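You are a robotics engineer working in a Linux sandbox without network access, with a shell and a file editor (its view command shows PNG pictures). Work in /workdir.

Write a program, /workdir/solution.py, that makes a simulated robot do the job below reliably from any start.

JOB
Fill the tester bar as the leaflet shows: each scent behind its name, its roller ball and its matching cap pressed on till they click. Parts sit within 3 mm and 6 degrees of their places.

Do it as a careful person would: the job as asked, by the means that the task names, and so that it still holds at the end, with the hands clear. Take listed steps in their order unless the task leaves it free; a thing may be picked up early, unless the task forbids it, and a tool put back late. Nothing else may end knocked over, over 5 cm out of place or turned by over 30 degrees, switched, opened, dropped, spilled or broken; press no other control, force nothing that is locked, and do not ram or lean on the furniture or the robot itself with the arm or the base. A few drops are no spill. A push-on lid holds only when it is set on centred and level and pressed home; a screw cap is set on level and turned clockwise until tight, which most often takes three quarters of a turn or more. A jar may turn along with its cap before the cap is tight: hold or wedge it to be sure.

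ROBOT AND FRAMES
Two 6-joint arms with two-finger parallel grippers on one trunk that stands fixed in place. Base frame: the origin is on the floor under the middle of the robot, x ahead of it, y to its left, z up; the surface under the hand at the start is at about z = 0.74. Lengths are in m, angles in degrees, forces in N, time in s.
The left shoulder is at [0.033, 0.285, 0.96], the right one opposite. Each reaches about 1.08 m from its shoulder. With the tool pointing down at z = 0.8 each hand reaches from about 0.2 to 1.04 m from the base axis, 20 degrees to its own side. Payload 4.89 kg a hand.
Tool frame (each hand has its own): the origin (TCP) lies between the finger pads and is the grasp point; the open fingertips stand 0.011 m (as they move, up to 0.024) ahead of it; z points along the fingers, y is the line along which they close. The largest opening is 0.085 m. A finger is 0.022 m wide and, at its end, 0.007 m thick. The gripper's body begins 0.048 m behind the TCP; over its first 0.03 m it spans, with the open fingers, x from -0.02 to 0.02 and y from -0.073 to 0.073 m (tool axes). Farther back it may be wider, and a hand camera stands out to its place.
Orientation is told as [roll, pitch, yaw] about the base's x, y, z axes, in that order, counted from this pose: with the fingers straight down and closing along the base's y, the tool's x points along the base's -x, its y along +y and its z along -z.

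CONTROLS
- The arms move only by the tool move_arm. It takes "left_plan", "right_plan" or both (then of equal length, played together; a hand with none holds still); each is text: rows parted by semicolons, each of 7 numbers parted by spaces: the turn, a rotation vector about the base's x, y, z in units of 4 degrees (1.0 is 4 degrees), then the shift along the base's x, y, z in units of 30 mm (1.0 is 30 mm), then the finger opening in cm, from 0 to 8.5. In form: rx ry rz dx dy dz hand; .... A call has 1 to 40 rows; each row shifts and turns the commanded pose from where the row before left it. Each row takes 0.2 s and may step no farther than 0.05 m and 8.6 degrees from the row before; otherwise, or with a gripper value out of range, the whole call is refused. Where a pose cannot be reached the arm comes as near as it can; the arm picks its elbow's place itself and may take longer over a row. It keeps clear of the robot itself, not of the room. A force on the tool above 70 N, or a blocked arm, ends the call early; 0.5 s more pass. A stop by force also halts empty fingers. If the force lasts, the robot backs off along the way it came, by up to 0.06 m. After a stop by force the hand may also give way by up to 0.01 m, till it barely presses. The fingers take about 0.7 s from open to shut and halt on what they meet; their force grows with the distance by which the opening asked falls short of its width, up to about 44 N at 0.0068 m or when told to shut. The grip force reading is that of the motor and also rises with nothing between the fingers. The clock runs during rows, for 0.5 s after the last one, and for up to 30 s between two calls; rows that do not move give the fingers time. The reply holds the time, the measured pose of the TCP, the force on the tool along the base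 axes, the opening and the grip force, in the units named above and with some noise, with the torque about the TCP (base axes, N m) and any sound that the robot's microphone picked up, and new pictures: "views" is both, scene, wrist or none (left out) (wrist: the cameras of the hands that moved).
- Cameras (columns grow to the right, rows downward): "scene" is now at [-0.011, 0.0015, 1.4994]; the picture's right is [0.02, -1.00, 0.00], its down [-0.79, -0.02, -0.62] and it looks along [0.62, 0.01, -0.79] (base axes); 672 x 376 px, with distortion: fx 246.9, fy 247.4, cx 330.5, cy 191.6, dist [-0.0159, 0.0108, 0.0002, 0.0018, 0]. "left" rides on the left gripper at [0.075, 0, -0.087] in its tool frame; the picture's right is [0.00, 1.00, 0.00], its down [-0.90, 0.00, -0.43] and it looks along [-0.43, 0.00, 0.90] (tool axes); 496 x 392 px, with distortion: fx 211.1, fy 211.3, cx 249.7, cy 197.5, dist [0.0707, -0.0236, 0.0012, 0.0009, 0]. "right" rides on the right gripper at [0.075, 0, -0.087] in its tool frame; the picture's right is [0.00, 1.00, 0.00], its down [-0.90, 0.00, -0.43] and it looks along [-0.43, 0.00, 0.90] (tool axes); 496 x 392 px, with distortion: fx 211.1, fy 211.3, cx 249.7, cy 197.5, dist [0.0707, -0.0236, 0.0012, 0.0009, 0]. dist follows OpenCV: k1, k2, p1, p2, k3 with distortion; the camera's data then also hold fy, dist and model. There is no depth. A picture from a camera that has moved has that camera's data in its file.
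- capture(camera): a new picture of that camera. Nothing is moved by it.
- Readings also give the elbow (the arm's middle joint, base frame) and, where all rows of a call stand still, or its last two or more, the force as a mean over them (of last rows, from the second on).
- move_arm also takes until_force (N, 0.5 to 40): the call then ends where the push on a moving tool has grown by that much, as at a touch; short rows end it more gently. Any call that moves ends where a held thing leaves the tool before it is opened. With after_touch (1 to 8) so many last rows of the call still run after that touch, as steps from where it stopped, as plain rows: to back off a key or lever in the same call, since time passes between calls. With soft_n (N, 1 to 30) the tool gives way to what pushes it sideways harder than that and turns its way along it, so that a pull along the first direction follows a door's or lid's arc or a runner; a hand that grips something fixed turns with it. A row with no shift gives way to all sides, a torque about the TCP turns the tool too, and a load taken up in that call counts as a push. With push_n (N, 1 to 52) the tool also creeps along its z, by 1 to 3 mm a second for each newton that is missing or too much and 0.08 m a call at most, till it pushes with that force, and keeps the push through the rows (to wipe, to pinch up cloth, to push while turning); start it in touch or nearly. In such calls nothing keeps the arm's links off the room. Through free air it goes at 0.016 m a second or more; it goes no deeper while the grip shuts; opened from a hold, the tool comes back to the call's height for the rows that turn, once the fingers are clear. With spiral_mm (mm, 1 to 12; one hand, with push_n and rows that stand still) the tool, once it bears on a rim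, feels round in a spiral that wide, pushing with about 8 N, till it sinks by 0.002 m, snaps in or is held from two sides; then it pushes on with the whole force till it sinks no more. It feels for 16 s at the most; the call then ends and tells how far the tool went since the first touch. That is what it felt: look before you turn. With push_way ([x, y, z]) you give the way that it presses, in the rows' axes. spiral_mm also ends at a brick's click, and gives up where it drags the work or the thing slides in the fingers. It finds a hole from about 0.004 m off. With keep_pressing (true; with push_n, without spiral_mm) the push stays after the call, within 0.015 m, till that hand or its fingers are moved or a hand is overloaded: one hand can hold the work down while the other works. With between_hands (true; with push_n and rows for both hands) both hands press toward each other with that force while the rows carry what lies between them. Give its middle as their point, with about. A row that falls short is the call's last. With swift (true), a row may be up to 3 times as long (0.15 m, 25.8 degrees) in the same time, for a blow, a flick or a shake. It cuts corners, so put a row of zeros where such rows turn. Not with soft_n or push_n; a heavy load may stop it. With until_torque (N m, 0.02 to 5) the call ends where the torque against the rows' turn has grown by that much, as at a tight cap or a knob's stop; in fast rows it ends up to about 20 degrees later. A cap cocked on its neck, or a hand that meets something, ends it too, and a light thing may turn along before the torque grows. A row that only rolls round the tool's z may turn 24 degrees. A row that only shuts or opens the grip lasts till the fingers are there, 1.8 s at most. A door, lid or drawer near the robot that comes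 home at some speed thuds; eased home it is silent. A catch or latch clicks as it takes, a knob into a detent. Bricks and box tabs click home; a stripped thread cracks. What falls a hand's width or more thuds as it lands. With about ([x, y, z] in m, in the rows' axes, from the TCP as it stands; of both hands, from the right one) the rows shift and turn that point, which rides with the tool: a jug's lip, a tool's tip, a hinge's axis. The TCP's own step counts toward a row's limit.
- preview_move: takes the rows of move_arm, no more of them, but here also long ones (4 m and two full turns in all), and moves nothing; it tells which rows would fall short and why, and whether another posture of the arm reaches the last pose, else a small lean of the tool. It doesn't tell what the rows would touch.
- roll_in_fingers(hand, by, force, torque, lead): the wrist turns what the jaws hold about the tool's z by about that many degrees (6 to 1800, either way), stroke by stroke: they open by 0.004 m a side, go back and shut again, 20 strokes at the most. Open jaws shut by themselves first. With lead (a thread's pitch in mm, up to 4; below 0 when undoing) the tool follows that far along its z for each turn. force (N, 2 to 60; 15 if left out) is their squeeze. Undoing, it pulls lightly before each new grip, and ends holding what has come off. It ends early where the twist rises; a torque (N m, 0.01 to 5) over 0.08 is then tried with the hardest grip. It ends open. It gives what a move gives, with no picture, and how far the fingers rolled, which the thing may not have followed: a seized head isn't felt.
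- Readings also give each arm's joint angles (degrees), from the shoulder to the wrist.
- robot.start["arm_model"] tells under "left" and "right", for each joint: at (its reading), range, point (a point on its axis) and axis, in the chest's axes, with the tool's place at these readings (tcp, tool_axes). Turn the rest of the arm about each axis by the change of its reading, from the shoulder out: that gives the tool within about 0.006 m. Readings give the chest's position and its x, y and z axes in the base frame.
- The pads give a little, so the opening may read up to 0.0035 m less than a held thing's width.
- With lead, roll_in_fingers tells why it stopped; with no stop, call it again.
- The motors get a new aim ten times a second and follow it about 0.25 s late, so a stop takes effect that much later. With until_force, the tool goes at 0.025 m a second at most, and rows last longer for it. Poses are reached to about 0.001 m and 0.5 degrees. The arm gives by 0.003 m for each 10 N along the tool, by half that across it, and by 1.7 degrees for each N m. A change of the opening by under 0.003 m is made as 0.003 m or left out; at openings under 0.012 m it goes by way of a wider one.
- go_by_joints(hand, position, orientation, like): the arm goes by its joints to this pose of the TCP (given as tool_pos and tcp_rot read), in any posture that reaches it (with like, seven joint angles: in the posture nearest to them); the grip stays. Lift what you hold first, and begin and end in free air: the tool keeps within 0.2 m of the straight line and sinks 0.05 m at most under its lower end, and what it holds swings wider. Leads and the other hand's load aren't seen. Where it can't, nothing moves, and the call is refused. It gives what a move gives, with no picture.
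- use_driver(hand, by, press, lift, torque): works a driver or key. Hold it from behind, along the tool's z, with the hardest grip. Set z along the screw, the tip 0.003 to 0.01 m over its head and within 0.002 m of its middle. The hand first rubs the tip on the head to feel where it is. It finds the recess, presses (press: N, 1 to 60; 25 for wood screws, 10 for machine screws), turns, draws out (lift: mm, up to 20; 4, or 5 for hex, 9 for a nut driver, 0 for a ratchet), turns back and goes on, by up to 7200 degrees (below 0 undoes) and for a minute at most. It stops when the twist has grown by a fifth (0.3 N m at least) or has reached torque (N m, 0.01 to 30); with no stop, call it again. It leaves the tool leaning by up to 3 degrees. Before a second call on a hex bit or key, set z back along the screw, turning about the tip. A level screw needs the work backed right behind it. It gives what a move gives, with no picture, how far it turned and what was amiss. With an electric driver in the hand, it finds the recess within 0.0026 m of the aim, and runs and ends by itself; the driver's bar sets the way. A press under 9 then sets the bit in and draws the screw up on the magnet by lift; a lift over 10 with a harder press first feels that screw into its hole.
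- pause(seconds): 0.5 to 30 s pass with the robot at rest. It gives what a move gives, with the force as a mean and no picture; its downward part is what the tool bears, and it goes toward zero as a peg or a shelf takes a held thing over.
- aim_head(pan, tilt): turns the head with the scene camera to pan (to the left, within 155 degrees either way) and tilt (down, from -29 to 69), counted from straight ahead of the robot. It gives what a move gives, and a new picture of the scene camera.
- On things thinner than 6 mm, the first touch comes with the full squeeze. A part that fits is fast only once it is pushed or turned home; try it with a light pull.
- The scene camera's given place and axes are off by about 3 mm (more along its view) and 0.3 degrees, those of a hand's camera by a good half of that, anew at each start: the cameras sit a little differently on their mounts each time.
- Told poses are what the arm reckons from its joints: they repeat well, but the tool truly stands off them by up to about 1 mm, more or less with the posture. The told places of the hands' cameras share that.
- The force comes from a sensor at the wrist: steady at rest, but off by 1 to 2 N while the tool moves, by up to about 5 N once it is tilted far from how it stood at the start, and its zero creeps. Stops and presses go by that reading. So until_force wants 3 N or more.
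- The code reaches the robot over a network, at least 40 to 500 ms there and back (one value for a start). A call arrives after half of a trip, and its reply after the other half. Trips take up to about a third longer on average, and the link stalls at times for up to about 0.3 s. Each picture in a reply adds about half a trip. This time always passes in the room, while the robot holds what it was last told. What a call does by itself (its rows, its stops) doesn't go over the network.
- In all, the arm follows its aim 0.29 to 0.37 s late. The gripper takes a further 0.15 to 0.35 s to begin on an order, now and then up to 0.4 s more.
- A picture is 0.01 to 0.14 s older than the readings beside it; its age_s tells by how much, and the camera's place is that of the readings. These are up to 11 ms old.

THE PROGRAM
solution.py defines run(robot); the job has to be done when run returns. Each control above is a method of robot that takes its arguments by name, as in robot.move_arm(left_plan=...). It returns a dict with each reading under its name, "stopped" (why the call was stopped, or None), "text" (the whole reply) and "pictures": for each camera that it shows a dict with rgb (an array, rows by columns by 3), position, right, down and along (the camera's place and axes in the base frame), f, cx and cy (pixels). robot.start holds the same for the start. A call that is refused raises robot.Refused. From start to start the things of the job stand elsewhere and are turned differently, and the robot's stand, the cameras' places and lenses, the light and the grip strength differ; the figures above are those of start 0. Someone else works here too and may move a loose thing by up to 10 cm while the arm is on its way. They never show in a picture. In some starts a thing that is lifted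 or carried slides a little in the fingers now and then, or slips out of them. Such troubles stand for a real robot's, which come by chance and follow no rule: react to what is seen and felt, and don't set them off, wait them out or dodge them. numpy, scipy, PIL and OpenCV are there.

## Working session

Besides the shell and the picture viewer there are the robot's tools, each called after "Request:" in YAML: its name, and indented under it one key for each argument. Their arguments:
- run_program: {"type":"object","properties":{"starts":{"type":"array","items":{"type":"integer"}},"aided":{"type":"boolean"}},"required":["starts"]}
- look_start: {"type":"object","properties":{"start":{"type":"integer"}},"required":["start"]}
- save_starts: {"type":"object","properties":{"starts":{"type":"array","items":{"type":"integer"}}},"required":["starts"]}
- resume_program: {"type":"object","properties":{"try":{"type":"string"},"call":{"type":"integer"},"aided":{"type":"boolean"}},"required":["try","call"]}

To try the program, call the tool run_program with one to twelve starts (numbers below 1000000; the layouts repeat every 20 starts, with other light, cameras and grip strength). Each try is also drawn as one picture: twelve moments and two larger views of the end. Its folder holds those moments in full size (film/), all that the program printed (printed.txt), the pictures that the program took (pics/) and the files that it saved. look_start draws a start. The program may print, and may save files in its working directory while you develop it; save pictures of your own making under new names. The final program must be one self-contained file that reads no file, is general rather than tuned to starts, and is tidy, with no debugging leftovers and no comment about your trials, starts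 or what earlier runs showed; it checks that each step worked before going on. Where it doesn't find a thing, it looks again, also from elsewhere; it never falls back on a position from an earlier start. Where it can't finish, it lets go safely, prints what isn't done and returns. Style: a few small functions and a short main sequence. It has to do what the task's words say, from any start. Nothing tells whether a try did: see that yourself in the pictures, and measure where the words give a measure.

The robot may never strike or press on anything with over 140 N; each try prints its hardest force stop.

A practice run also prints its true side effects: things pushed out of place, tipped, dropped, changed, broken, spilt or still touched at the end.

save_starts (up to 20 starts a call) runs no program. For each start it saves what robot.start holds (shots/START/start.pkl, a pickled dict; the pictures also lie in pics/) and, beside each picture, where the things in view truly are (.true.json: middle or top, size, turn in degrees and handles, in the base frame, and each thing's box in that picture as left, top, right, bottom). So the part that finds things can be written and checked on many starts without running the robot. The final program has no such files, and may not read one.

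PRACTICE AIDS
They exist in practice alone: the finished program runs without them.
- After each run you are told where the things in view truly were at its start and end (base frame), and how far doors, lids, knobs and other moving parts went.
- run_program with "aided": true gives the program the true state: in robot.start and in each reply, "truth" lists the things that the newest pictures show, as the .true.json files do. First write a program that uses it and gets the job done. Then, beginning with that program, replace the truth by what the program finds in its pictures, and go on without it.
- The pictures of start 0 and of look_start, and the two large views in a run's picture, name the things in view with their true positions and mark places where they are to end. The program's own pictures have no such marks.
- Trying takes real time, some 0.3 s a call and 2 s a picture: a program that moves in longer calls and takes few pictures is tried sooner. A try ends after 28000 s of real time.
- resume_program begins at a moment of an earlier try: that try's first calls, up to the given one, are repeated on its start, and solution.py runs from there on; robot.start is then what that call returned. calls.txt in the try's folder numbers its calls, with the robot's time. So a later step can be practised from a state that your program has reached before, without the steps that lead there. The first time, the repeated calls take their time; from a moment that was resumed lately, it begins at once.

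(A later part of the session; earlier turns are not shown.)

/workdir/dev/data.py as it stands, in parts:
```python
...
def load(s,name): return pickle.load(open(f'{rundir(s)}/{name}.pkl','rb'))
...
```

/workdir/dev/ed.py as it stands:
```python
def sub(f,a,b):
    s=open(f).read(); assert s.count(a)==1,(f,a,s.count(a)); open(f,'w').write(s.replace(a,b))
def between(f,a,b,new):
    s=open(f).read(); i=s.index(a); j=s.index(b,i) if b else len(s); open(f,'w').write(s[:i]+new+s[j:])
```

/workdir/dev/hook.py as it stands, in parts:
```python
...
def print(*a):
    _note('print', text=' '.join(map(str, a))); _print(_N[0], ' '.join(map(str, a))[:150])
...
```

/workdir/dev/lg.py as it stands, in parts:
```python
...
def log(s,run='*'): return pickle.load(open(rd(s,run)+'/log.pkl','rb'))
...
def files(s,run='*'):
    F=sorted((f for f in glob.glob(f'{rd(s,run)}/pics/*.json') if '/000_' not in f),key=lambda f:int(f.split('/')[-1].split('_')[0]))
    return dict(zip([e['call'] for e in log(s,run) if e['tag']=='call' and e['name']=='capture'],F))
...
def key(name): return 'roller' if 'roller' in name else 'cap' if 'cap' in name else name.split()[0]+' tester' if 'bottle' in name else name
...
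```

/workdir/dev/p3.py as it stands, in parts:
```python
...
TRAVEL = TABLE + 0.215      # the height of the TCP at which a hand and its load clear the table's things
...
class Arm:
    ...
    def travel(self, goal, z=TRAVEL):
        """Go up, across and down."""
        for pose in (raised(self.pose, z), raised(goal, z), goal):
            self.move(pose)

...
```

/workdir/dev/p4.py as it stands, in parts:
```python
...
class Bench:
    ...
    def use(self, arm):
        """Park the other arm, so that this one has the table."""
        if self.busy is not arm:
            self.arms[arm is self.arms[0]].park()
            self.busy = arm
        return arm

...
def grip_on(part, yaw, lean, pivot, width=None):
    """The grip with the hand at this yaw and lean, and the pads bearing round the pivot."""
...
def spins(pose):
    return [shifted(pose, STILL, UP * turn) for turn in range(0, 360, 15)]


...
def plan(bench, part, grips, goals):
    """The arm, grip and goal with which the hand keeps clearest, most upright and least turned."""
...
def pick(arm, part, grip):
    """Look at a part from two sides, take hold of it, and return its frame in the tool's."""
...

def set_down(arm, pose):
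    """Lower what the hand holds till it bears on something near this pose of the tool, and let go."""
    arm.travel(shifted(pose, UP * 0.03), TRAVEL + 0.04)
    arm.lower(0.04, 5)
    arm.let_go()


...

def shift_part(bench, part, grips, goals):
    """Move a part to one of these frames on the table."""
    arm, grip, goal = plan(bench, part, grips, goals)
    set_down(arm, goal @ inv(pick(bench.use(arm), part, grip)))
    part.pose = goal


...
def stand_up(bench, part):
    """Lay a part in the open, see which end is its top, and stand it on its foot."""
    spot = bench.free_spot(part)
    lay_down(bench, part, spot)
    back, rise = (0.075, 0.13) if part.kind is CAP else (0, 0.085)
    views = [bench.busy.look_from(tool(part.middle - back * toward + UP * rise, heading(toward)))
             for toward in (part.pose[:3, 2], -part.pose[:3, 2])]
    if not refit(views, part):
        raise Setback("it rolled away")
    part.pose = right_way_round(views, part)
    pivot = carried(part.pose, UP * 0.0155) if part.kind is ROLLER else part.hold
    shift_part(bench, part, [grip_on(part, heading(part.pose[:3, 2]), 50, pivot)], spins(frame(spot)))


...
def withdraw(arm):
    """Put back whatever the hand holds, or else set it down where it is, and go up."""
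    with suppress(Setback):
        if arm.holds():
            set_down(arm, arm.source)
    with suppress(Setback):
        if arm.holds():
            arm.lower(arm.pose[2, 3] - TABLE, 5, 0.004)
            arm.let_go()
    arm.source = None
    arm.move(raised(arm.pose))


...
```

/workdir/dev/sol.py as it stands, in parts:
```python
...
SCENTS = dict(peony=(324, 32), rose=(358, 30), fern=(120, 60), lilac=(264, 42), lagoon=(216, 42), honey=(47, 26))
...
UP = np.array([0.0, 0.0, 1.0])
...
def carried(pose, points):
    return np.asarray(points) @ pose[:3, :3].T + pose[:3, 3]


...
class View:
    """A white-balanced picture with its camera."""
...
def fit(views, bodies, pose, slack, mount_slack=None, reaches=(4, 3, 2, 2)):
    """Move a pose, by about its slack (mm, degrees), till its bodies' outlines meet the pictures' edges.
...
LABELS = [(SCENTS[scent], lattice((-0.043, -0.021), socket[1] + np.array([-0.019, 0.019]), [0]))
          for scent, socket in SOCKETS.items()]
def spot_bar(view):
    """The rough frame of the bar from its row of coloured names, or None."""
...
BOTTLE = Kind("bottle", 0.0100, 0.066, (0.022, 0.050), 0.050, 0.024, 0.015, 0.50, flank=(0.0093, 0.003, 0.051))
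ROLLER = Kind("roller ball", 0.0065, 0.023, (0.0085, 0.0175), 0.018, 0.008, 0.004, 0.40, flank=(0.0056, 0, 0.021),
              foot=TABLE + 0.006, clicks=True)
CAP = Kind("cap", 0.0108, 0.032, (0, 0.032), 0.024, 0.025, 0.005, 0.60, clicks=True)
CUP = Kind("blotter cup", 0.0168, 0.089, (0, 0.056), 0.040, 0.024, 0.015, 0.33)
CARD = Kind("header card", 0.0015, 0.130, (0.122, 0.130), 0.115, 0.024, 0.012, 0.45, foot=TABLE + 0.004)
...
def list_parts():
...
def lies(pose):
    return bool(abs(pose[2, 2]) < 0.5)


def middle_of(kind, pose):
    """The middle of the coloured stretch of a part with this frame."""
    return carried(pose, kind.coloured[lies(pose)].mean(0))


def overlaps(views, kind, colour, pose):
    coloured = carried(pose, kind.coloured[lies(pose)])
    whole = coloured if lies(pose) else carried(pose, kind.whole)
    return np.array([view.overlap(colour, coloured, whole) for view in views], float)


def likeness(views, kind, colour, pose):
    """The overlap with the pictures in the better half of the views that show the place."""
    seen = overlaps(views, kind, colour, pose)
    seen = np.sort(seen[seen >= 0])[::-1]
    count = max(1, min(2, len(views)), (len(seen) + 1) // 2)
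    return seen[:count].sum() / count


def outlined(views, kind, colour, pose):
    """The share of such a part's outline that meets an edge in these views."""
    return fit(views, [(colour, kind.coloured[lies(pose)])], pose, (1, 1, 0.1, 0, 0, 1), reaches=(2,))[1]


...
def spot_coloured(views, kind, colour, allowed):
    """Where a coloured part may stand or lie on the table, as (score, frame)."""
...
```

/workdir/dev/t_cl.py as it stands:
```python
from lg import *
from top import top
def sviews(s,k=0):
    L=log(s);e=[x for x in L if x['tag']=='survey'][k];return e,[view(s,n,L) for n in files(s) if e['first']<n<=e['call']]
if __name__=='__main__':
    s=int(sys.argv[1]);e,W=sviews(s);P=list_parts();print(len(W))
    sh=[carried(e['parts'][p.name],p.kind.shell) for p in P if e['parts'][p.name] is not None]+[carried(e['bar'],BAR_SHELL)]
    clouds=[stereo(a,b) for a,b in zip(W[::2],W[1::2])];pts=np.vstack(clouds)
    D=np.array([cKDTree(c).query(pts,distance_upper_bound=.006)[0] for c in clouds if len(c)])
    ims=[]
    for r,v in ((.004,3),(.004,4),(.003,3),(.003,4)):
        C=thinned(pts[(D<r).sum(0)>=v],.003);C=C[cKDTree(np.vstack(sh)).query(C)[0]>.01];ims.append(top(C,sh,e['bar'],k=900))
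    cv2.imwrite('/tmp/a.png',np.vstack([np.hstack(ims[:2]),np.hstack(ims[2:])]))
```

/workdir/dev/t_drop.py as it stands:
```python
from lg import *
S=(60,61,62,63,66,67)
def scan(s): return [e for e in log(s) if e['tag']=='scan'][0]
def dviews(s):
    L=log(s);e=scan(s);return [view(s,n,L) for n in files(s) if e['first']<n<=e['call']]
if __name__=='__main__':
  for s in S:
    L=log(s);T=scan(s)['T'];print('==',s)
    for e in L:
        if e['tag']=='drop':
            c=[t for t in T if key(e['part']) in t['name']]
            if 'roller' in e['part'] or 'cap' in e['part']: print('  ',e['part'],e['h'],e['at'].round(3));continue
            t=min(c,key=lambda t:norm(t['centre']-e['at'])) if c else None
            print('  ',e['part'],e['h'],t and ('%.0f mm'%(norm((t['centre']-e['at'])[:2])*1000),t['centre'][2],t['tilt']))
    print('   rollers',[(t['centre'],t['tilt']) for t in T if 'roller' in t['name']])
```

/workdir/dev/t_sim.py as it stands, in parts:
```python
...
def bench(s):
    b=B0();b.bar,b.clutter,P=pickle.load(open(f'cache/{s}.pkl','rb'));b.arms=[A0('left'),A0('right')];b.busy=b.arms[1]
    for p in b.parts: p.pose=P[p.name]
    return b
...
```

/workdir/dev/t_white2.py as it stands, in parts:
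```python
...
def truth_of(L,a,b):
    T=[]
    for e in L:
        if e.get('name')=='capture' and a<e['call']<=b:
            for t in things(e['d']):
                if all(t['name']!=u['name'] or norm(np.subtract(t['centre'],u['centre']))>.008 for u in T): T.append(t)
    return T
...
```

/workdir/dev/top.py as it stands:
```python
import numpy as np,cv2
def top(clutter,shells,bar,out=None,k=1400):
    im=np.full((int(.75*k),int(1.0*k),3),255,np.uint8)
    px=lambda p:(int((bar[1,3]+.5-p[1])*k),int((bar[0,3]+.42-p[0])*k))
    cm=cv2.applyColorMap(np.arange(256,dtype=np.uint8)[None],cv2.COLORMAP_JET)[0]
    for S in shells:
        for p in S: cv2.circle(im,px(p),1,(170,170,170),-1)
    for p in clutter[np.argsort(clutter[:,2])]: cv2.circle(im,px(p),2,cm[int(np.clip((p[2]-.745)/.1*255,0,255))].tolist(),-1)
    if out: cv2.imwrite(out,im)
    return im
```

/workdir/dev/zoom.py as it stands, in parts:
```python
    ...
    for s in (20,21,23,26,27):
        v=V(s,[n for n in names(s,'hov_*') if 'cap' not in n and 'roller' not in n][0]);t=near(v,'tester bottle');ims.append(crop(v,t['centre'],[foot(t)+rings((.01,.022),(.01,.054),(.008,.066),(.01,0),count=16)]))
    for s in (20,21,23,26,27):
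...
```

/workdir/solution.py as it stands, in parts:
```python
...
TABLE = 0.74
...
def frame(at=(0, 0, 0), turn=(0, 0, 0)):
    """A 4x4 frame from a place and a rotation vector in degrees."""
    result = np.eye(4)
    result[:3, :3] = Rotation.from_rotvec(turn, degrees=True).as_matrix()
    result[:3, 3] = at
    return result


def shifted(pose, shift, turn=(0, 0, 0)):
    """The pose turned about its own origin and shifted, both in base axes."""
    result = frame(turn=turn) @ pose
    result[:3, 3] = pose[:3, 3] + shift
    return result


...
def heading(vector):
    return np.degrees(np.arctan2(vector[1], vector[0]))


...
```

View /tmp/f100b.png

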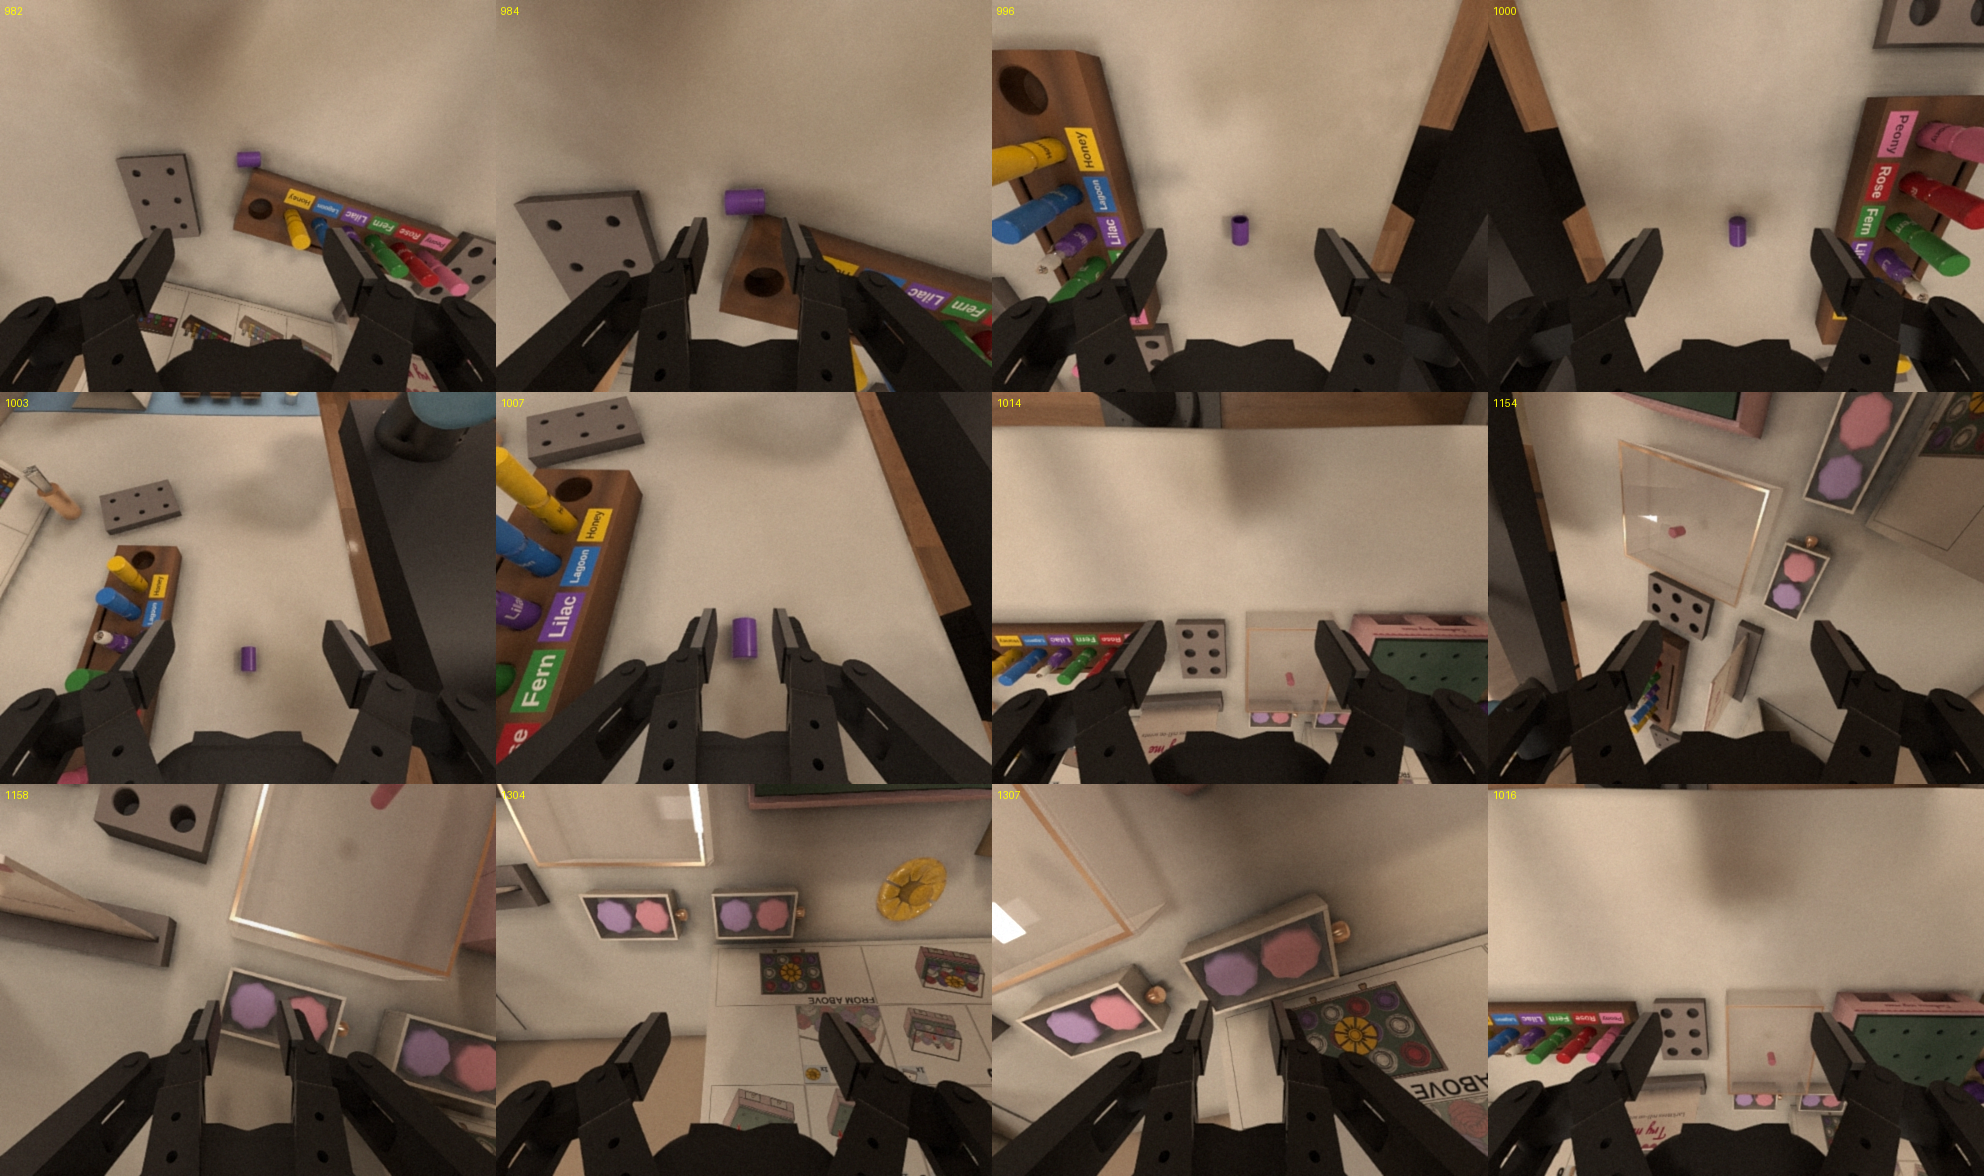

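```bash
cd /workdir/dev; ls; cat t_loc.py | head -50; cat t_sim.py | head -80
```

```text
a.png
anom.py
b.png
build.sh
c.png
cache
col1.py
crop.py
data.py
e1.py
e10.py
e11.py
e2.py
e3.py
e4.py
e5.py
e6.py
e7.py
e8.py
e9.py
ed.py
geo.py
hook.py
lg.py
lib0.py
m0.png
m1.png
m2.png
m3.png
m4.png
mont.py
mounts.pkl
p1.py
p1_v2.py
p2.py
p2_old.py
p2_v2.py
p2_v3.py
p3.py
p3_old.py
p4.py
p4_old.py
p4_v2.py
p4_v3.py
sol.py
st1.py
st2.py
t_a.py
t_b.py
t_c2.py
t_cache.py
t_cal.py
t_cand.py
t_cand2.py
t_card.py
t_cl.py
t_cl2.py
t_cs.py
t_cup.py
t_dir.py
t_dir2.py
t_dir3.py
t_drop.py
t_end.py
t_ev.py
t_feat.py
t_free.py
t_gap.py
t_hov.py
t_hue.py
t_lie.py
t_list.py
t_loc.py
t_loc2.py
t_mem.py
t_near.py
t_near2.py
t_off.py
t_p88.py
t_p88b.py
t_par.py
t_pf.py
t_plan.py
t_rc.py
t_rc2.py
t_reach.py
t_rep.py
t_sim.py
t_slip.py
t_su.py
t_ud.py
t_ud2.py
t_white.py
t_white2.py
t_z.py
tile.py
top.py
truth.py
up.py
v_core.py
v_parts.py
zoom.py
from t_white2 import *
import copy
class B0(Bench):
    def __init__(s): s.parts,s.misses=list_parts(),[]
def cases(args):
    for a in args:
        s,_,k=a.partition(':');s=int(s);L=log(s)
        if k=='d': e,W=scan(s),dviews(s);e0=[x for x in L if x['tag']=='survey'][0];todo=e0['parts'];bar=e0['bar']
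        else: e,W=sviews(s,int(k or 0));todo=e['parts'];bar=e['bar']
        yield a,L,e,W,todo,bar
if __name__=='__main__':
  for a,L,e,W,todo,bar in cases(sys.argv[1:]):
    b=B0();b.bar=bar
    for p in b.parts: p.done=p.name not in todo;p.pose=bar@frame(p.seat) if p.done else None
    t=time.time();b.locate(W);T=truth_of(L,e['first'],e['call']);o=[]
    for p in b.parts:
        if p.done: continue
        if p.pose is None: o.append(f'{p.name} NONE');continue
        if p.upturned: o.append(f'{p.name} UPTURNED')
        m=carried(p.pose,UP*p.kind.height/2);c=[t for t in T if key(p.name) in t['name']];u=min(c,key=lambda t:norm((t['centre']-m)[:2])) if c else None
        d=norm((u['centre']-m)[:2]) if u else 9
        old=todo[p.name] if a[-1]!='d' else None
        same=old is not None and any(q is not None and norm(carried(q,UP*p.kind.height/2)-m)<.003 for n,q in todo.items() if key(n)==key(p.name))
        if d<(.004 if not p.lying else .036 if p.kind is CUP else .015) and (u['tilt']>45)==p.lying and abs(u['centre'][2]-m[2])<.004:
            if p.lying and p.kind is not CAP: o.append(f'({p.name} lying ok {d*1000:.0f})')
        elif not same or d<.02: o.append(f"{p.name} {'L' if p.lying else 'S'} {m.round(3)} ? {d*1000:.0f} {u and (u['centre'][2],u['tilt'])}")
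    print(a,'%.0fs'%(time.time()-t),' | '.join(o),flush=True)
from lg import *
import sol,time
class B0(Bench):
    def __init__(s): s.parts,s.misses=list_parts(),[]
class A0(Arm):
    def __init__(s,side): s.side,s.sign=side,1 if side=='left' else -1
def bench(s):
    b=B0();b.bar,b.clutter,P=pickle.load(open(f'cache/{s}.pkl','rb'));b.arms=[A0('left'),A0('right')];b.busy=b.arms[1]
    for p in b.parts: p.pose=P[p.name]
    return b
out=[]
def doplan(b,p,grips,goals,tag):
    arm,g,goal=plan(b,p,grips,goals);b.busy=arm
    gaps=[min(clearance(q,pose,g.opening) for q in b.obstacles(p)) for pose in (p.pose@g.pose,goal@g.pose)]
    if min(gaps)<.006 or tag=='early': out.append(f"{p.name}:{tag} {angles(p.pose@g.pose)[1:].round()} w{g.width*1000:.0f} {np.round(np.array(gaps)*1000)}")
    p.pose=goal
def sshift(b,p,grips,goals): doplan(b,p,grips,goals,TAG[0])
TAG=['lay'];sol.shift_part=sshift
for s in map(int,sys.argv[1:]):
    b=bench(s);out.clear();t=time.time()
    if hasattr(sol,'make_room'): TAG[0]='early';sol.make_room(b)
    while p:=next_part(b.parts):
        try:
            if p.lying:
                TAG[0]='lay';spot=b.free_spot(p);lay_down(b,p,spot)
                for flip in (0,1):
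                    q=p.pose;p.pose=q@frame(2*p.kind.coloured[True].mean(0),(180,0,0)) if flip else q
                    doplan(b,p,[grip_on(p,heading(p.pose[:3,2]),50,p.hold)],spins(frame(spot)),'up')
                    if not flip: p.pose=q
            seat=b.bar@frame(p.seat);doplan(b,p,grips_on(p),[seat] if p.kind is CARD else spins(seat),'fit');p.done=True
        except Setback as x: out.append(f'!!{p.name}: {x}');p.tries+=3
    print(s%20,s,'%.0fs'%(time.time()-t),' | '.join(out),flush=True)
```

```bash
cd /workdir/dev; cat > rp.py <<'E'
# replay helpers for hook-free runs
import glob,json,os,sys,time
import numpy as np
from PIL import Image
from sol import *
import sol
class B0(Bench):
    def __init__(s): s.parts,s.misses,s.bar=list_parts(),[],None
def pics(run):
    fs=sorted(glob.glob(f'/workdir/runs/{run}/pics/*.json'),key=lambda f:int(os.path.basename(f).split('_')[0]))
    return [(int(os.path.basename(f).split('_')[0]),os.path.basename(f)[:-5].split('_')[1],f) for f in fs if 'true' not in f and 'scene' not in f and int(os.path.basename(f).split('_')[0])>0]
def view(f,mount=np.eye(4)):
    j=json.load(open(f));j['rgb']=np.array(Image.open(f[:-5]+'.png').convert('RGB'));return View(j,mount)
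class Run:
    def __init__(s,run):
        s.P=pics(run);s.mount={}
        for side in('left','right'):
            V=[view(f) for n,sd,f in s.P if sd==side][:4] if 0 else [view(f) for n,sd,f in [p for p in s.P if p[1]==side][:4]]
            s.bar,share,s.mount[side]=fit(V,LABELS,spot_bar(V[0]),(10,10,.3,0,0,3),(3,3,3,.3,.3,.3),(6,4,3,2,2))
        s.surveys=[];cur=[]
        for n,sd,f in s.P+[(0,0,None)]:
            j=f and json.load(open(f))
            if j and abs(j['position'][2]-1.087)<.003 and abs(j['along'][0]-.43)<.02 and len(cur)<32: cur.append(n)
            else:
                if len(cur)>10: s.surveys.append(cur)
                cur=[n] if j and abs(j['position'][2]-1.087)<.003 and abs(j['along'][0]-.43)<.02 else []
    def views(s,ns): return [view(f,s.mount[sd]) for n,sd,f in s.P if n in ns]
E
cat > t_soap.py <<'E'
from rp import *
r=Run(sys.argv[1]);print([(c[0],c[-1],len(c)) for c in r.surveys])
for k in map(int,sys.argv[2:]):
    W=r.views(r.surveys[k]);b=B0();b.bar=r.bar
    for scent,col in SCENTS.items():
      for kind in (CAP,BOTTLE):
        o=[]
        for sc,pose in spot_coloured(W,kind,col,b.loose):
            best=[W[i] for i in np.argsort(-overlaps(W,kind,col,pose))[:8]]
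            o.append(f"{'L' if lies(pose) else 'S'}{middle_of(kind,pose)[:2].round(3)} l{likeness(W,kind,col,pose):.2f} o{outlined(best,kind,col,pose):.2f}")
        if o: print(k,scent,kind.name,' | '.join(o),flush=True)
E
python3 t_soap.py 017_start100 0 -1 -2 -3
```

```text
[(32, 118, 32), (355, 426, 32), (463, 532, 32), (673, 745, 32), (847, 915, 32), (1014, 1079, 32), (1082, 1151, 32), (1163, 1228, 32), (1230, 1301, 32), (1313, 1380, 32)]
0 peony cap S[ 0.706 -0.038] l0.70 o0.46 | S[0.752 0.398] l0.63 o0.23 | L[ 0.711 -0.038] l0.86 o0.74 | L[0.761 0.401] l0.72 o0.28
0 peony bottle S[ 0.427 -0.066] l0.80 o0.50 | S[0.742 0.383] l0.66 o0.25 | S[0.739 0.53 ] l0.62 o0.25 | S[ 0.704 -0.04 ] l0.56 o0.35 | L[ 0.72  -0.041] l0.65 o0.45 | L[ 0.703 -0.034] l0.61 o0.45
0 rose cap S[0.651 0.024] l0.88 o0.83 | S[0.695 0.023] l0.73 o0.56 | S[0.64  0.529] l0.62 o0.16 | S[0.7   0.028] l0.67 o0.49 | L[0.655 0.029] l0.73 o0.61
0 rose bottle S[0.694 0.023] l0.93 o0.79 | S[0.56  0.515] l0.67 o0.10 | S[0.65  0.024] l0.67 o0.43 | S[0.623 0.522] l0.61 o0.14
0 fern cap S[0.642 0.137] l0.72 o0.37 | S[0.627 0.288] l0.66 o0.42 | S[0.634 0.288] l0.64 o0.29 | L[0.645 0.14 ] l0.88 o0.74
0 fern bottle S[0.626 0.287] l0.87 o0.54 | S[0.639 0.137] l0.54 o0.23 | S[0.631 0.127] l0.52 o0.16 | L[0.651 0.147] l0.66 o0.41
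0 lilac cap S[ 0.71  -0.128] l0.71 o0.46 | S[0.749 0.505] l0.67 o0.24 | S[0.748 0.355] l0.64 o0.29 | S[0.343 0.168] l0.63 o0.25 | L[ 0.714 -0.126] l0.91 o0.82 | L[0.76  0.352] l0.74 o0.41 | L[0.753 0.513] l0.68 o0.24 | L[0.757 0.364] l0.65 o0.32
0 lilac bottle S[0.342 0.166] l0.83 o0.50 | S[0.741 0.34 ] l0.69 o0.31 | S[0.739 0.494] l0.65 o0.25 | S[ 0.705 -0.123] l0.52 o0.29 | L[ 0.721 -0.122] l0.69 o0.55 | L[0.759 0.351] l0.60 o0.22 | L[ 0.707 -0.13 ] l0.65 o0.54
0 lagoon cap S[ 0.65 -0.11] l0.89 o0.82 | L[ 0.657 -0.112] l0.70 o0.53
0 lagoon bottle S[0.804 0.211] l0.89 o0.70 | S[ 0.65  -0.111] l0.67 o0.60 | S[ 0.644 -0.107] l0.69 o0.48
0 honey cap S[ 0.635 -0.056] l0.88 o0.83 | S[ 0.423 -0.02 ] l0.74 o0.50 | L[ 0.642 -0.056] l0.67 o0.55 | L[ 0.424 -0.025] l0.64 o0.28
0 honey bottle S[ 0.424 -0.017] l0.94 o0.84 | S[ 0.635 -0.057] l0.66 o0.56 | S[ 0.624 -0.048] l0.63 o0.35 | S[ 0.627 -0.066] l0.57 o0.22
-1 peony cap S[0.753 0.397] l0.64 o0.22 | L[0.76  0.399] l0.70 o0.29 | L[0.746 0.399] l0.65 o0.22
-1 peony bottle S[0.744 0.384] l0.67 o0.17 | S[0.742 0.53 ] l0.61 o0.22
-1 rose bottle S[0.55 0.52] l0.65 o0.11 | S[0.598 0.519] l0.66 o0.11 | S[0.632 0.527] l0.56 o0.13
-1 lilac cap S[0.748 0.356] l0.67 o0.28 | S[0.75  0.505] l0.66 o0.21 | L[0.756 0.513] l0.74 o0.33 | L[0.759 0.351] l0.71 o0.38 | L[0.751 0.362] l0.64 o0.23
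-1 lilac bottle S[0.741 0.495] l0.68 o0.24 | S[0.744 0.342] l0.67 o0.26 | S[0.734 0.48 ] l0.50 o0.14 | L[0.763 0.512] l0.62 o0.28
-2 peony cap S[0.75  0.398] l0.60 o0.26 | L[0.76  0.403] l0.72 o0.30
-2 peony bottle S[0.74 0.53] l0.65 o0.27 | S[0.743 0.381] l0.58 o0.24 | S[0.75  0.388] l0.52 o0.19
-2 rose cap L[0.625 0.533] l0.68 o0.09
-2 rose bottle S[0.592 0.523] l0.63 o0.11 | S[0.632 0.513] l0.67 o0.12 | S[0.559 0.522] l0.61 o0.11 | S[0.544 0.523] l0.60 o0.13 | L[0.624 0.537] l0.66 o0.09
-2 lilac cap S[0.748 0.504] l0.65 o0.23 | S[0.751 0.352] l0.64 o0.22 | L[0.756 0.354] l0.71 o0.27 | L[0.753 0.513] l0.68 o0.23 | L[0.756 0.363] l0.66 o0.28 | L[0.763 0.504] l0.61 o0.21
-2 lilac bottle S[0.741 0.492] l0.68 o0.20 | S[0.744 0.34 ] l0.68 o0.26 | S[0.744 0.48 ] l0.52 o0.15
-3 peony cap S[0.749 0.398] l0.63 o0.21 | L[0.754 0.403] l0.69 o0.26 | L[0.769 0.401] l0.62 o0.24
-3 peony bottle S[0.743 0.53 ] l0.65 o0.23 | S[0.743 0.38 ] l0.60 o0.22
-3 rose cap S[0.64  0.529] l0.62 o0.15 | L[0.606 0.533] l0.65 o0.09
-3 rose bottle S[0.557 0.522] l0.63 o0.11 | S[0.619 0.523] l0.59 o0.12 | S[0.574 0.512] l0.59 o0.09 | S[0.607 0.511] l0.57 o0.10 | L[0.606 0.538] l0.68 o0.10
-3 lilac cap S[0.747 0.504] l0.63 o0.27 | S[0.752 0.35 ] l0.61 o0.23 | L[0.759 0.353] l0.74 o0.35 | L[0.753 0.513] l0.71 o0.29 | L[0.758 0.363] l0.67 o0.31
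-3 lilac bottle S[0.744 0.49 ] l0.65 o0.21 | S[0.739 0.347] l0.65 o0.23 | L[0.762 0.352] l0.60 o0.24
```

```bash
cd /workdir/dev; cat lg.py | head -40; cat t_white2.py | head -30; ls ../runs | tr '\n' ' '; ls ../runs/*/log* 2>/dev/null | tr '\n' ' '; du -sh ../runs; df -h /workdir | tail -1
```

```text
import pickle,glob,json,sys,cv2,numpy as np
from sol import *
np.set_printoptions(suppress=True,linewidth=200,precision=4)
def rd(s,run='*'): return sorted(glob.glob(f'/workdir/runs/{run}_start{s}'))[-1]
def log(s,run='*'): return pickle.load(open(rd(s,run)+'/log.pkl','rb'))
def things(d):
    t=d.get('truth') or []; return t['things'] if isinstance(t,dict) else t
import functools
@functools.cache
def files(s,run='*'):
    F=sorted((f for f in glob.glob(f'{rd(s,run)}/pics/*.json') if '/000_' not in f),key=lambda f:int(f.split('/')[-1].split('_')[0]))
    return dict(zip([e['call'] for e in log(s,run) if e['tag']=='call' and e['name']=='capture'],F))
def montage(items,cols=3,k=1.0,out='/tmp/a.png'):
    ims=[]
    for s,n in items:
        im=cv2.resize(pic(s,n)['rgb'][::-1,::-1,::-1].copy(),None,fx=k,fy=k,interpolation=cv2.INTER_AREA);cv2.putText(im,f'{s}:{n}',(5,18),0,.6,(0,255,255),2);ims.append(im)
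    while len(ims)%cols: ims.append(ims[0]*0)
    cv2.imwrite(out,np.vstack([np.hstack(ims[i:i+cols]) for i in range(0,len(ims),cols)]))
def pic(s,n,run='*'):
    f=files(s,run)[n];p=json.load(open(f));p['rgb']=cv2.imread(f[:-4]+'png')[...,::-1];p['side']=f.split('_')[-1][:-5];p['file']=f[:-4]+'png';return p
def mounts(L): return {e['side']:e['mount'] for e in L if e['tag']=='calibrate'}
def view(s,n,L,run='*'):
    p=pic(s,n,run);return View(p,mounts(L)[p['side']])
def calls(L): return {e['call']:e for e in L if e['tag']=='call'}
def nearest(d,name,p):
    c=[t for t in things(d) if name in t['name']]
    return min(c,key=lambda t:norm(np.subtract(t['centre'],p))) if c else None
def key(name): return 'roller' if 'roller' in name else 'cap' if 'cap' in name else name.split()[0]+' tester' if 'bottle' in name else name
def show(s,a,b,name=None,run='*'):
    for e in log(s,run):
        if a<=e['call']<=b:
            if e['tag']=='call':
                d=e['d'];sd=e['side'];o=f"{e['call']} {e['name'][:3]} {sd[0]}"
                if sd+'_tool_pos' in d:
                    p=d[sd+'_tool_pos'];o+=f" t{d['time_s']:.0f} {p} {d[sd+'_tcp_rot']} F{d[sd+'_ft_force']} w{d[sd+'_gripper_width']}"
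                    if 'until_force' in e['args']: o+=' uf%g'%e['args']['until_force']
                    if d['stopped']: o+=' TOUCH' if 'as much as' in d['stopped'] else ' STOP '+d['stopped'][:150]
                    if d.get('heard'): o+=' HEARD '+str(d['heard'])
                    t=name and nearest(d,name,p)
                    if t: o+=f" | {t['centre']} y{t['yaw']:.0f} t{t['tilt']}"
from t_drop import *
from t_cl import sviews
import time,warnings
warnings.simplefilter('ignore')
def pale_spots(views, z):
    xs, ys = np.arange(0.26, 1.0, 0.0015), np.arange(-0.6, 0.55, 0.0015)
    grid = lattice(xs, ys, [z]).reshape(len(xs), len(ys), 3)
    layers = []
    for view in views:
        pixels = view.project(grid)
        shown = (sample(view.clear, pixels) > 0) & (norm(grid - view.pose[:3, 3], axis=-1) < 0.48)
        layers.append(np.ma.array(sample(view.rgb.min(2), pixels), mask=~shown))
    plan = np.float32(np.ma.median(np.ma.array(layers), axis=0).filled(0))
    plan = cv2.morphologyEx(plan, cv2.MORPH_CLOSE, np.ones((5, 5)))
    strokes = [cv2.line(np.zeros((21, 21), np.uint8), (10 - dx, 10 - dy), (10 + dx, 10 + dy), 1)
               for dx, dy in np.int32(np.round(rings((10, 0), count=24)[:12, :2]))]
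    light = cv2.GaussianBlur(plan - np.max([cv2.morphologyEx(plan, cv2.MORPH_OPEN, s) for s in strokes], axis=0), (0, 0), 2)
    peaks = (light == cv2.dilate(light, np.ones((11, 11)))) & (light > 0.025)
    return sorted(zip(light[peaks], map(tuple,grid[peaks])), reverse=True)
def truth_of(L,a,b):
    T=[]
    for e in L:
        if e.get('name')=='capture' and a<e['call']<=b:
            for t in things(e['d']):
                if all(t['name']!=u['name'] or norm(np.subtract(t['centre'],u['centre']))>.008 for u in T): T.append(t)
    return T
if __name__=='__main__':
  for s in map(int,sys.argv[1:]):
    L=log(s)
    if s<60: e,W=sviews(s,1 if s==48 else 0)
002_start0 003_start0 004_start0 005_start0 006_start12 006_start13 006_start17 006_start4 006_start5 006_start9 007_start20 007_start21 007_start22 007_start23 007_start24 007_start25 007_start26 007_start27 007_start28 007_start29 008_start30 008_start31 008_start32 008_start33 008_start34 008_start35 008_start36 008_start37 008_start38 008_start39 009_start40 009_start41 009_start42 009_start43 009_start44 009_start45 010_start0 010_start4 011_start46 011_start47 011_start48 011_start49 011_start50 011_start51 011_start52 011_start53 011_start54 011_start55 011_start56 011_start57 012_start60 012_start61 012_start62 012_start63 012_start66 012_start67 013_start70 013_start71 013_start74 013_start75 013_start76 013_start78 014_start75 014_start79 014_start86 014_start87 014_start91 014_start96 014_start98 015_start80 015_start83 015_start88 015_start92 015_start95 015_start99 016_start80 016_start84 016_start88 016_start91 017_start100 017_start101 017_start102 017_start104 017_start108 017_start109 ../runs/007_start20/log.txt ../runs/007_start21/log.txt ../runs/007_start22/log.txt ../runs/007_start23/log.txt ../runs/007_start24/log.txt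 ../runs/007_start25/log.txt ../runs/007_start26/log.txt ../runs/007_start27/log.txt ../runs/007_start28/log.txt ../runs/007_start29/log.txt ../runs/009_start40/log.pkl ../runs/009_start41/log.pkl ../runs/009_start42/log.pkl ../runs/009_start43/log.pkl ../runs/009_start44/log.pkl ../runs/009_start45/log.pkl ../runs/011_start48/log.pkl ../runs/011_start49/log.pkl ../runs/011_start50/log.pkl ../runs/011_start52/log.pkl ../runs/011_start53/log.pkl ../runs/011_start54/log.pkl ../runs/011_start55/log.pkl ../runs/011_start57/log.pkl ../runs/012_start60/log.pkl ../runs/012_start61/log.pkl ../runs/012_start62/log.pkl ../runs/012_start63/log.pkl ../runs/012_start66/log.pkl ../runs/012_start67/log.pkl ../runs/013_start70/log.pkl ../runs/013_start71/log.pkl ../runs/013_start74/log.pkl ../runs/013_start75/log.pkl ../runs/013_start76/log.pkl ../runs/013_start78/log.pkl ../runs/014_start75/log.pkl ../runs/014_start79/log.pkl ../runs/014_start86/log.pkl ../runs/014_start87/log.pkl ../runs/014_start91/log.pkl ../runs/014_start96/log.pkl ../runs/014_start98/log.pkl ../runs/015_start80/log.pkl ../runs/015_start83/log.pkl ../runs/015_start88/log.pkl ../runs/015_start92/log.pkl ../runs/015_start95/log.pkl ../runs/015_start99/log.pkl ../runs/016_start80/log.pkl ../runs/016_start84/log.pkl ../runs/016_start88/log.pkl ../runs/016_start91/log.pkl 4.7G	../runs
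/dev/vda        252G  6.2G   76G   8% /
```

```bash
cd /workdir/dev; grep -n "def sviews" -A8 t_cl.py; cat > t_sc.py <<'E'
from lg import *
from t_white2 import truth_of
import warnings;warnings.simplefilter('ignore')
class B0(Bench):
    def __init__(s): s.parts,s.misses=list_parts(),[]
for a in sys.argv[1:]:
    run,s=a.split(':');s=int(s);L=log(s,run)
    for k,e in enumerate([x for x in L if x['tag']=='survey']):
      try:
        W=[view(s,n,L,run) for n in files(s,run) if e['first']<n<=e['call']]
        T=truth_of(L,e['first'],e['call']);b=B0();b.bar=e['bar'];o=[];dec=[]
        for p in b.parts:
            if p.name not in e['parts'] or p.kind in(ROLLER,CARD): continue
            best=None
            for sc,pose in spot_coloured(W,p.kind,p.colour,b.loose):
                m=carried(pose,UP*p.kind.height/2)
                c=[t for t in T if key(p.name) in t['name'] and norm((t['centre']-m)[:2])<(.036 if p.kind is CUP and lies(pose) else .015 if lies(pose) else .004) and (t['tilt']>45)==lies(pose)]
                if c: best=max(best or (0,''),(round(sc,2),'L' if lies(pose) else 'S'))
                elif all(norm((t['centre']-m)[:2])>.045 for t in T if any(w in t['name'] for w in('tester bottle','tester cap','blotter'))): dec.append((round(sc,2),p.name,'L' if lies(pose) else 'S',m[:2].round(2).tolist()))
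            o.append((best or (0,'-'),p.name))
        print(json.dumps([a,k,o,dec]),flush=True)
      except Exception as x: print('#',a,k,repr(x),flush=True)
E
(python3 t_sc.py 011:48 011:49 011:50 011:52 011:53 011:54 011:55 011:57 012:60 012:61 012:62 012:63 012:66 012:67 013:70 013:71 013:74 013:75 013:76 013:78 > /tmp/sc1.txt 2>&1 &) ; python3 t_sc.py 014:75 014:79 014:86 014:87 014:91 014:96 014:98 015:80 015:83 015:88 015:92 015:95 015:99 > /tmp/sc2.txt 2>&1; wc -l /tmp/sc?.txt
```

```text
3:def sviews(s,k=0):
4-    L=log(s);e=[x for x in L if x['tag']=='survey'][k];return e,[view(s,n,L) for n in files(s) if e['first']<n<=e['call']]
5-if __name__=='__main__':
6-    s=int(sys.argv[1]);e,W=sviews(s);P=list_parts();print(len(W))
7-    sh=[carried(e['parts'][p.name],p.kind.shell) for p in P if e['parts'][p.name] is not None]+[carried(e['bar'],BAR_SHELL)]
8-    clouds=[stereo(a,b) for a,b in zip(W[::2],W[1::2])];pts=np.vstack(clouds)
9-    D=np.array([cKDTree(c).query(pts,distance_upper_bound=.006)[0] for c in clouds if len(c)])
10-    ims=[]
11-    for r,v in ((.004,3),(.004,4),(.003,3),(.003,4)):
Still running in the background as job /tmp/bash_jobs.1000/4be984d5fbf9 (pid 1400).
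```

```bash
wc -l /tmp/sc?.txt; pgrep -af t_sc.py; grep '^#' /tmp/sc?.txt | head
```

```text
   50 /tmp/sc1.txt
   50 /tmp/sc2.txt
  100 total
```

```bash
cd /workdir/dev; while pgrep -f t_sc.py >/dev/null; do sleep 5; done; cat > t_sc2.py <<'E'
import json,numpy as np,collections
R=[json.loads(l) for f in('/tmp/sc1.txt','/tmp/sc2.txt') for l in open(f) if l[0]=='[']
T=collections.defaultdict(list);D=collections.defaultdict(list)
for a,k,o,dec in R:
    for (sc,ls),n in o: T[n.split()[-1],ls].append((sc,a,k,n))
    for sc,n,ls,m in dec: D[n.split()[-1],ls].append((sc,a,k,n,m))
for k,v in sorted(T.items()):
    v.sort();print('TRUE',k,len(v),np.percentile([x[0] for x in v],[0,1,5,25,50]).round(2),v[:6])
for k,v in sorted(D.items()):
    v.sort(reverse=True);print('DECOY',k,len(v),np.percentile([x[0] for x in v],[100,99,95,75,50]).round(2),v[:5])
E
python3 t_sc2.py
```

```text
Still running in the background as job /tmp/bash_jobs.1000/108b885b3ef6 (pid 1563).
```

```bash
ps aux | grep t_sc | head; wc -l /tmp/sc?.txt
```

```text
agent     1816  0.0  0.0   4320  2624 ?        S    21:22   0:00 grep t_sc
    84 /tmp/sc1.txt
    89 /tmp/sc2.txt
   173 total
```

```bash
cd /workdir/dev; cp p3.py p3_v4.py; cp p4.py p4_v4.py; cp p2.py p2_v4.py; cp ../solution.py /workdir/dev/final_v1.py; grep -n "def set_down\|def shift_part\|def free_spot\|def stand_up\|def spot_coloured\|def withdraw" p?.py; python3 - <<'E'
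from ed import *
sub('p4.py','''def set_down(arm, pose):
    """Lower what the hand holds till it bears on something near this pose of the tool, and let go."""
    arm.travel(shifted(pose, UP * 0.03), TRAVEL + 0.04)
''','''def set_down(arm, pose, z):
    """Bring what the hand holds to this pose of the tool by way of height z, lower it till it bears, and let go."""
    arm.travel(shifted(pose, UP * 0.03), max(z, pose[2, 3] + 0.03))
''')
sub('p4.py','''def shift_part(bench, part, grips, goals):
    """Move a part to one of these frames on the table."""
    arm, grip, goal = plan(bench, part, grips, goals)
    set_down(arm, goal @ inv(pick(bench.use(arm), part, grip)))
''','''def shift_part(bench, part, grips, goals, z=TRAVEL):
    """Move a part to one of these frames on the table."""
    arm, grip, goal = plan(bench, part, grips, goals)
    set_down(arm, goal @ inv(pick(bench.use(arm), part, grip)), z)
''')
sub('p4.py','''    shift_part(bench, part, [grip_on(part, heading(part.pose[:3, 2]), 50, pivot)], spins(frame(spot)))
''','''    upright = shifted(part.pose, spot - part.pose[:3, 3], 90 * np.cross(part.pose[:3, 2], UP))
    shift_part(bench, part, [grip_on(part, heading(part.pose[:3, 2]), 50, pivot)], [upright], TABLE + 0.08)
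''')
sub('p4.py','''            set_down(arm, arm.source)
''','''            set_down(arm, arm.source, TRAVEL + 0.04)
''')
E
grep -n "np.argmax(np.minimum(room" p?.py; ls cache
```

```text
p2.py:156:def spot_coloured(views, kind, colour, allowed):
p4.py:126:    def free_spot(self, part):
p4.py:307:def set_down(arm, pose):
p4.py:330:def shift_part(bench, part, grips, goals):
p4.py:347:def stand_up(bench, part):
p4.py:378:def withdraw(arm):
p4.py:131:        return np.r_[spots[np.argmax(np.minimum(room, 0.11) - 0.1 * abs(spots[:, 1]))], TABLE]
41.pkl
42.pkl
44.pkl
45.pkl
49.pkl
53.pkl
57.pkl
70.pkl
74.pkl
80.pkl
83.pkl
86.pkl
87.pkl
88.pkl
91.pkl
92.pkl
95.pkl
96.pkl
98.pkl
99.pkl
```

```bash
cd /workdir; ls; ls shots/0 shots/0/pics start0/pics; python3 -c "
import json,glob
j=json.load(open(glob.glob('shots/0/pics/*scene.true.json')[0]))
print(type(j), j.keys() if isinstance(j,dict) else '')
t=j['things'] if isinstance(j,dict) else j
for x in t[:4]: print(x)
if isinstance(j,dict):
  for k in j:
    if k!='things': print(k,str(j[k])[:600])
"
```

```text
dev
pics
runs
shots
solution.py
start0
shots/0:
pics
start.pkl

shots/0/pics:
000_left.json
000_left.png
000_left.true.json
000_right.json
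000_right.png
000_right.true.json
000_scene.json
000_scene.png
000_scene.true.json

start0/pics:
000_left.json
000_left.png
000_right.json
000_right.png
000_scene.json
000_scene.png
<class 'dict'> dict_keys(['time_s', 'things'])
{'name': 'tester bar', 'centre': [0.55, -0.015, 0.757], 'size': [0.324, 0.096, 0.034], 'yaw': -90.0, 'tilt': 0, 'foot_top_z': [0.74, 0.774], 'box': [293, 183, 383, 209]}
{'name': 'peony tester bottle', 'centre': [0.428, -0.066, 0.773], 'size': [0.02, 0.02, 0.066], 'yaw': 170.0, 'tilt': 0, 'foot_top_z': [0.74, 0.806], 'box': [349, 215, 356, 228]}
{'name': 'rose tester bottle', 'centre': [0.695, 0.025, 0.773], 'size': [0.02, 0.02, 0.066], 'yaw': -100.0, 'tilt': 0, 'foot_top_z': [0.74, 0.806], 'box': [326, 158, 331, 171]}
{'name': 'fern tester bottle', 'centre': [0.626, 0.289, 0.773], 'size': [0.02, 0.02, 0.066], 'yaw': 59.0, 'tilt': 0, 'foot_top_z': [0.74, 0.806], 'box': [257, 170, 264, 183]}
time_s 0.0
```

```bash
cd /workdir/dev; sed -i 's/np.argmax(np.minimum(room, 0.11) - 0.1 \* abs(spots\[:, 1\]))/np.argmax(np.minimum(room, 0.1) + 0.1 * (spots[:, 0] - abs(spots[:, 1])))/' p4.py; sed -n 126,132p p4.py; cat build.sh
```

```text
    def free_spot(self, part):
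        """A place on the table before the bar, with room to both sides, that a leaning hand can reach."""
        spots = lattice(np.arange(0.38, 0.55, 0.01), np.arange(-0.2, 0.21, 0.01), [0])[:, :2]
        spots = spots[(abs(spots[:, 1]) < 0.095) | (spots[:, 0] > 0.485)]
        room = cKDTree(np.vstack(self.obstacles(part))[:, :2] * (1, 0.5)).query(spots * (1, 0.5))[0]
        return np.r_[spots[np.argmax(np.minimum(room, 0.1) + 0.1 * (spots[:, 0] - abs(spots[:, 1])))], TABLE]

#!/bin/bash
cd /workdir/dev
cat p1.py p2.py p3.py p4.py > sol.py
if [ "$1" = final ]; then cp sol.py ../solution.py; else cat sol.py ${1:-hook.py} > ../solution.py; fi
python3 -c "import sol" && wc -l sol.py
```

```bash
cd /workdir; wc -l /tmp/sc?.txt; pgrep -f t_sc.py
```

```text
    86 /tmp/sc1.txt
    91 /tmp/sc2.txt
   177 total
1405
1406
```

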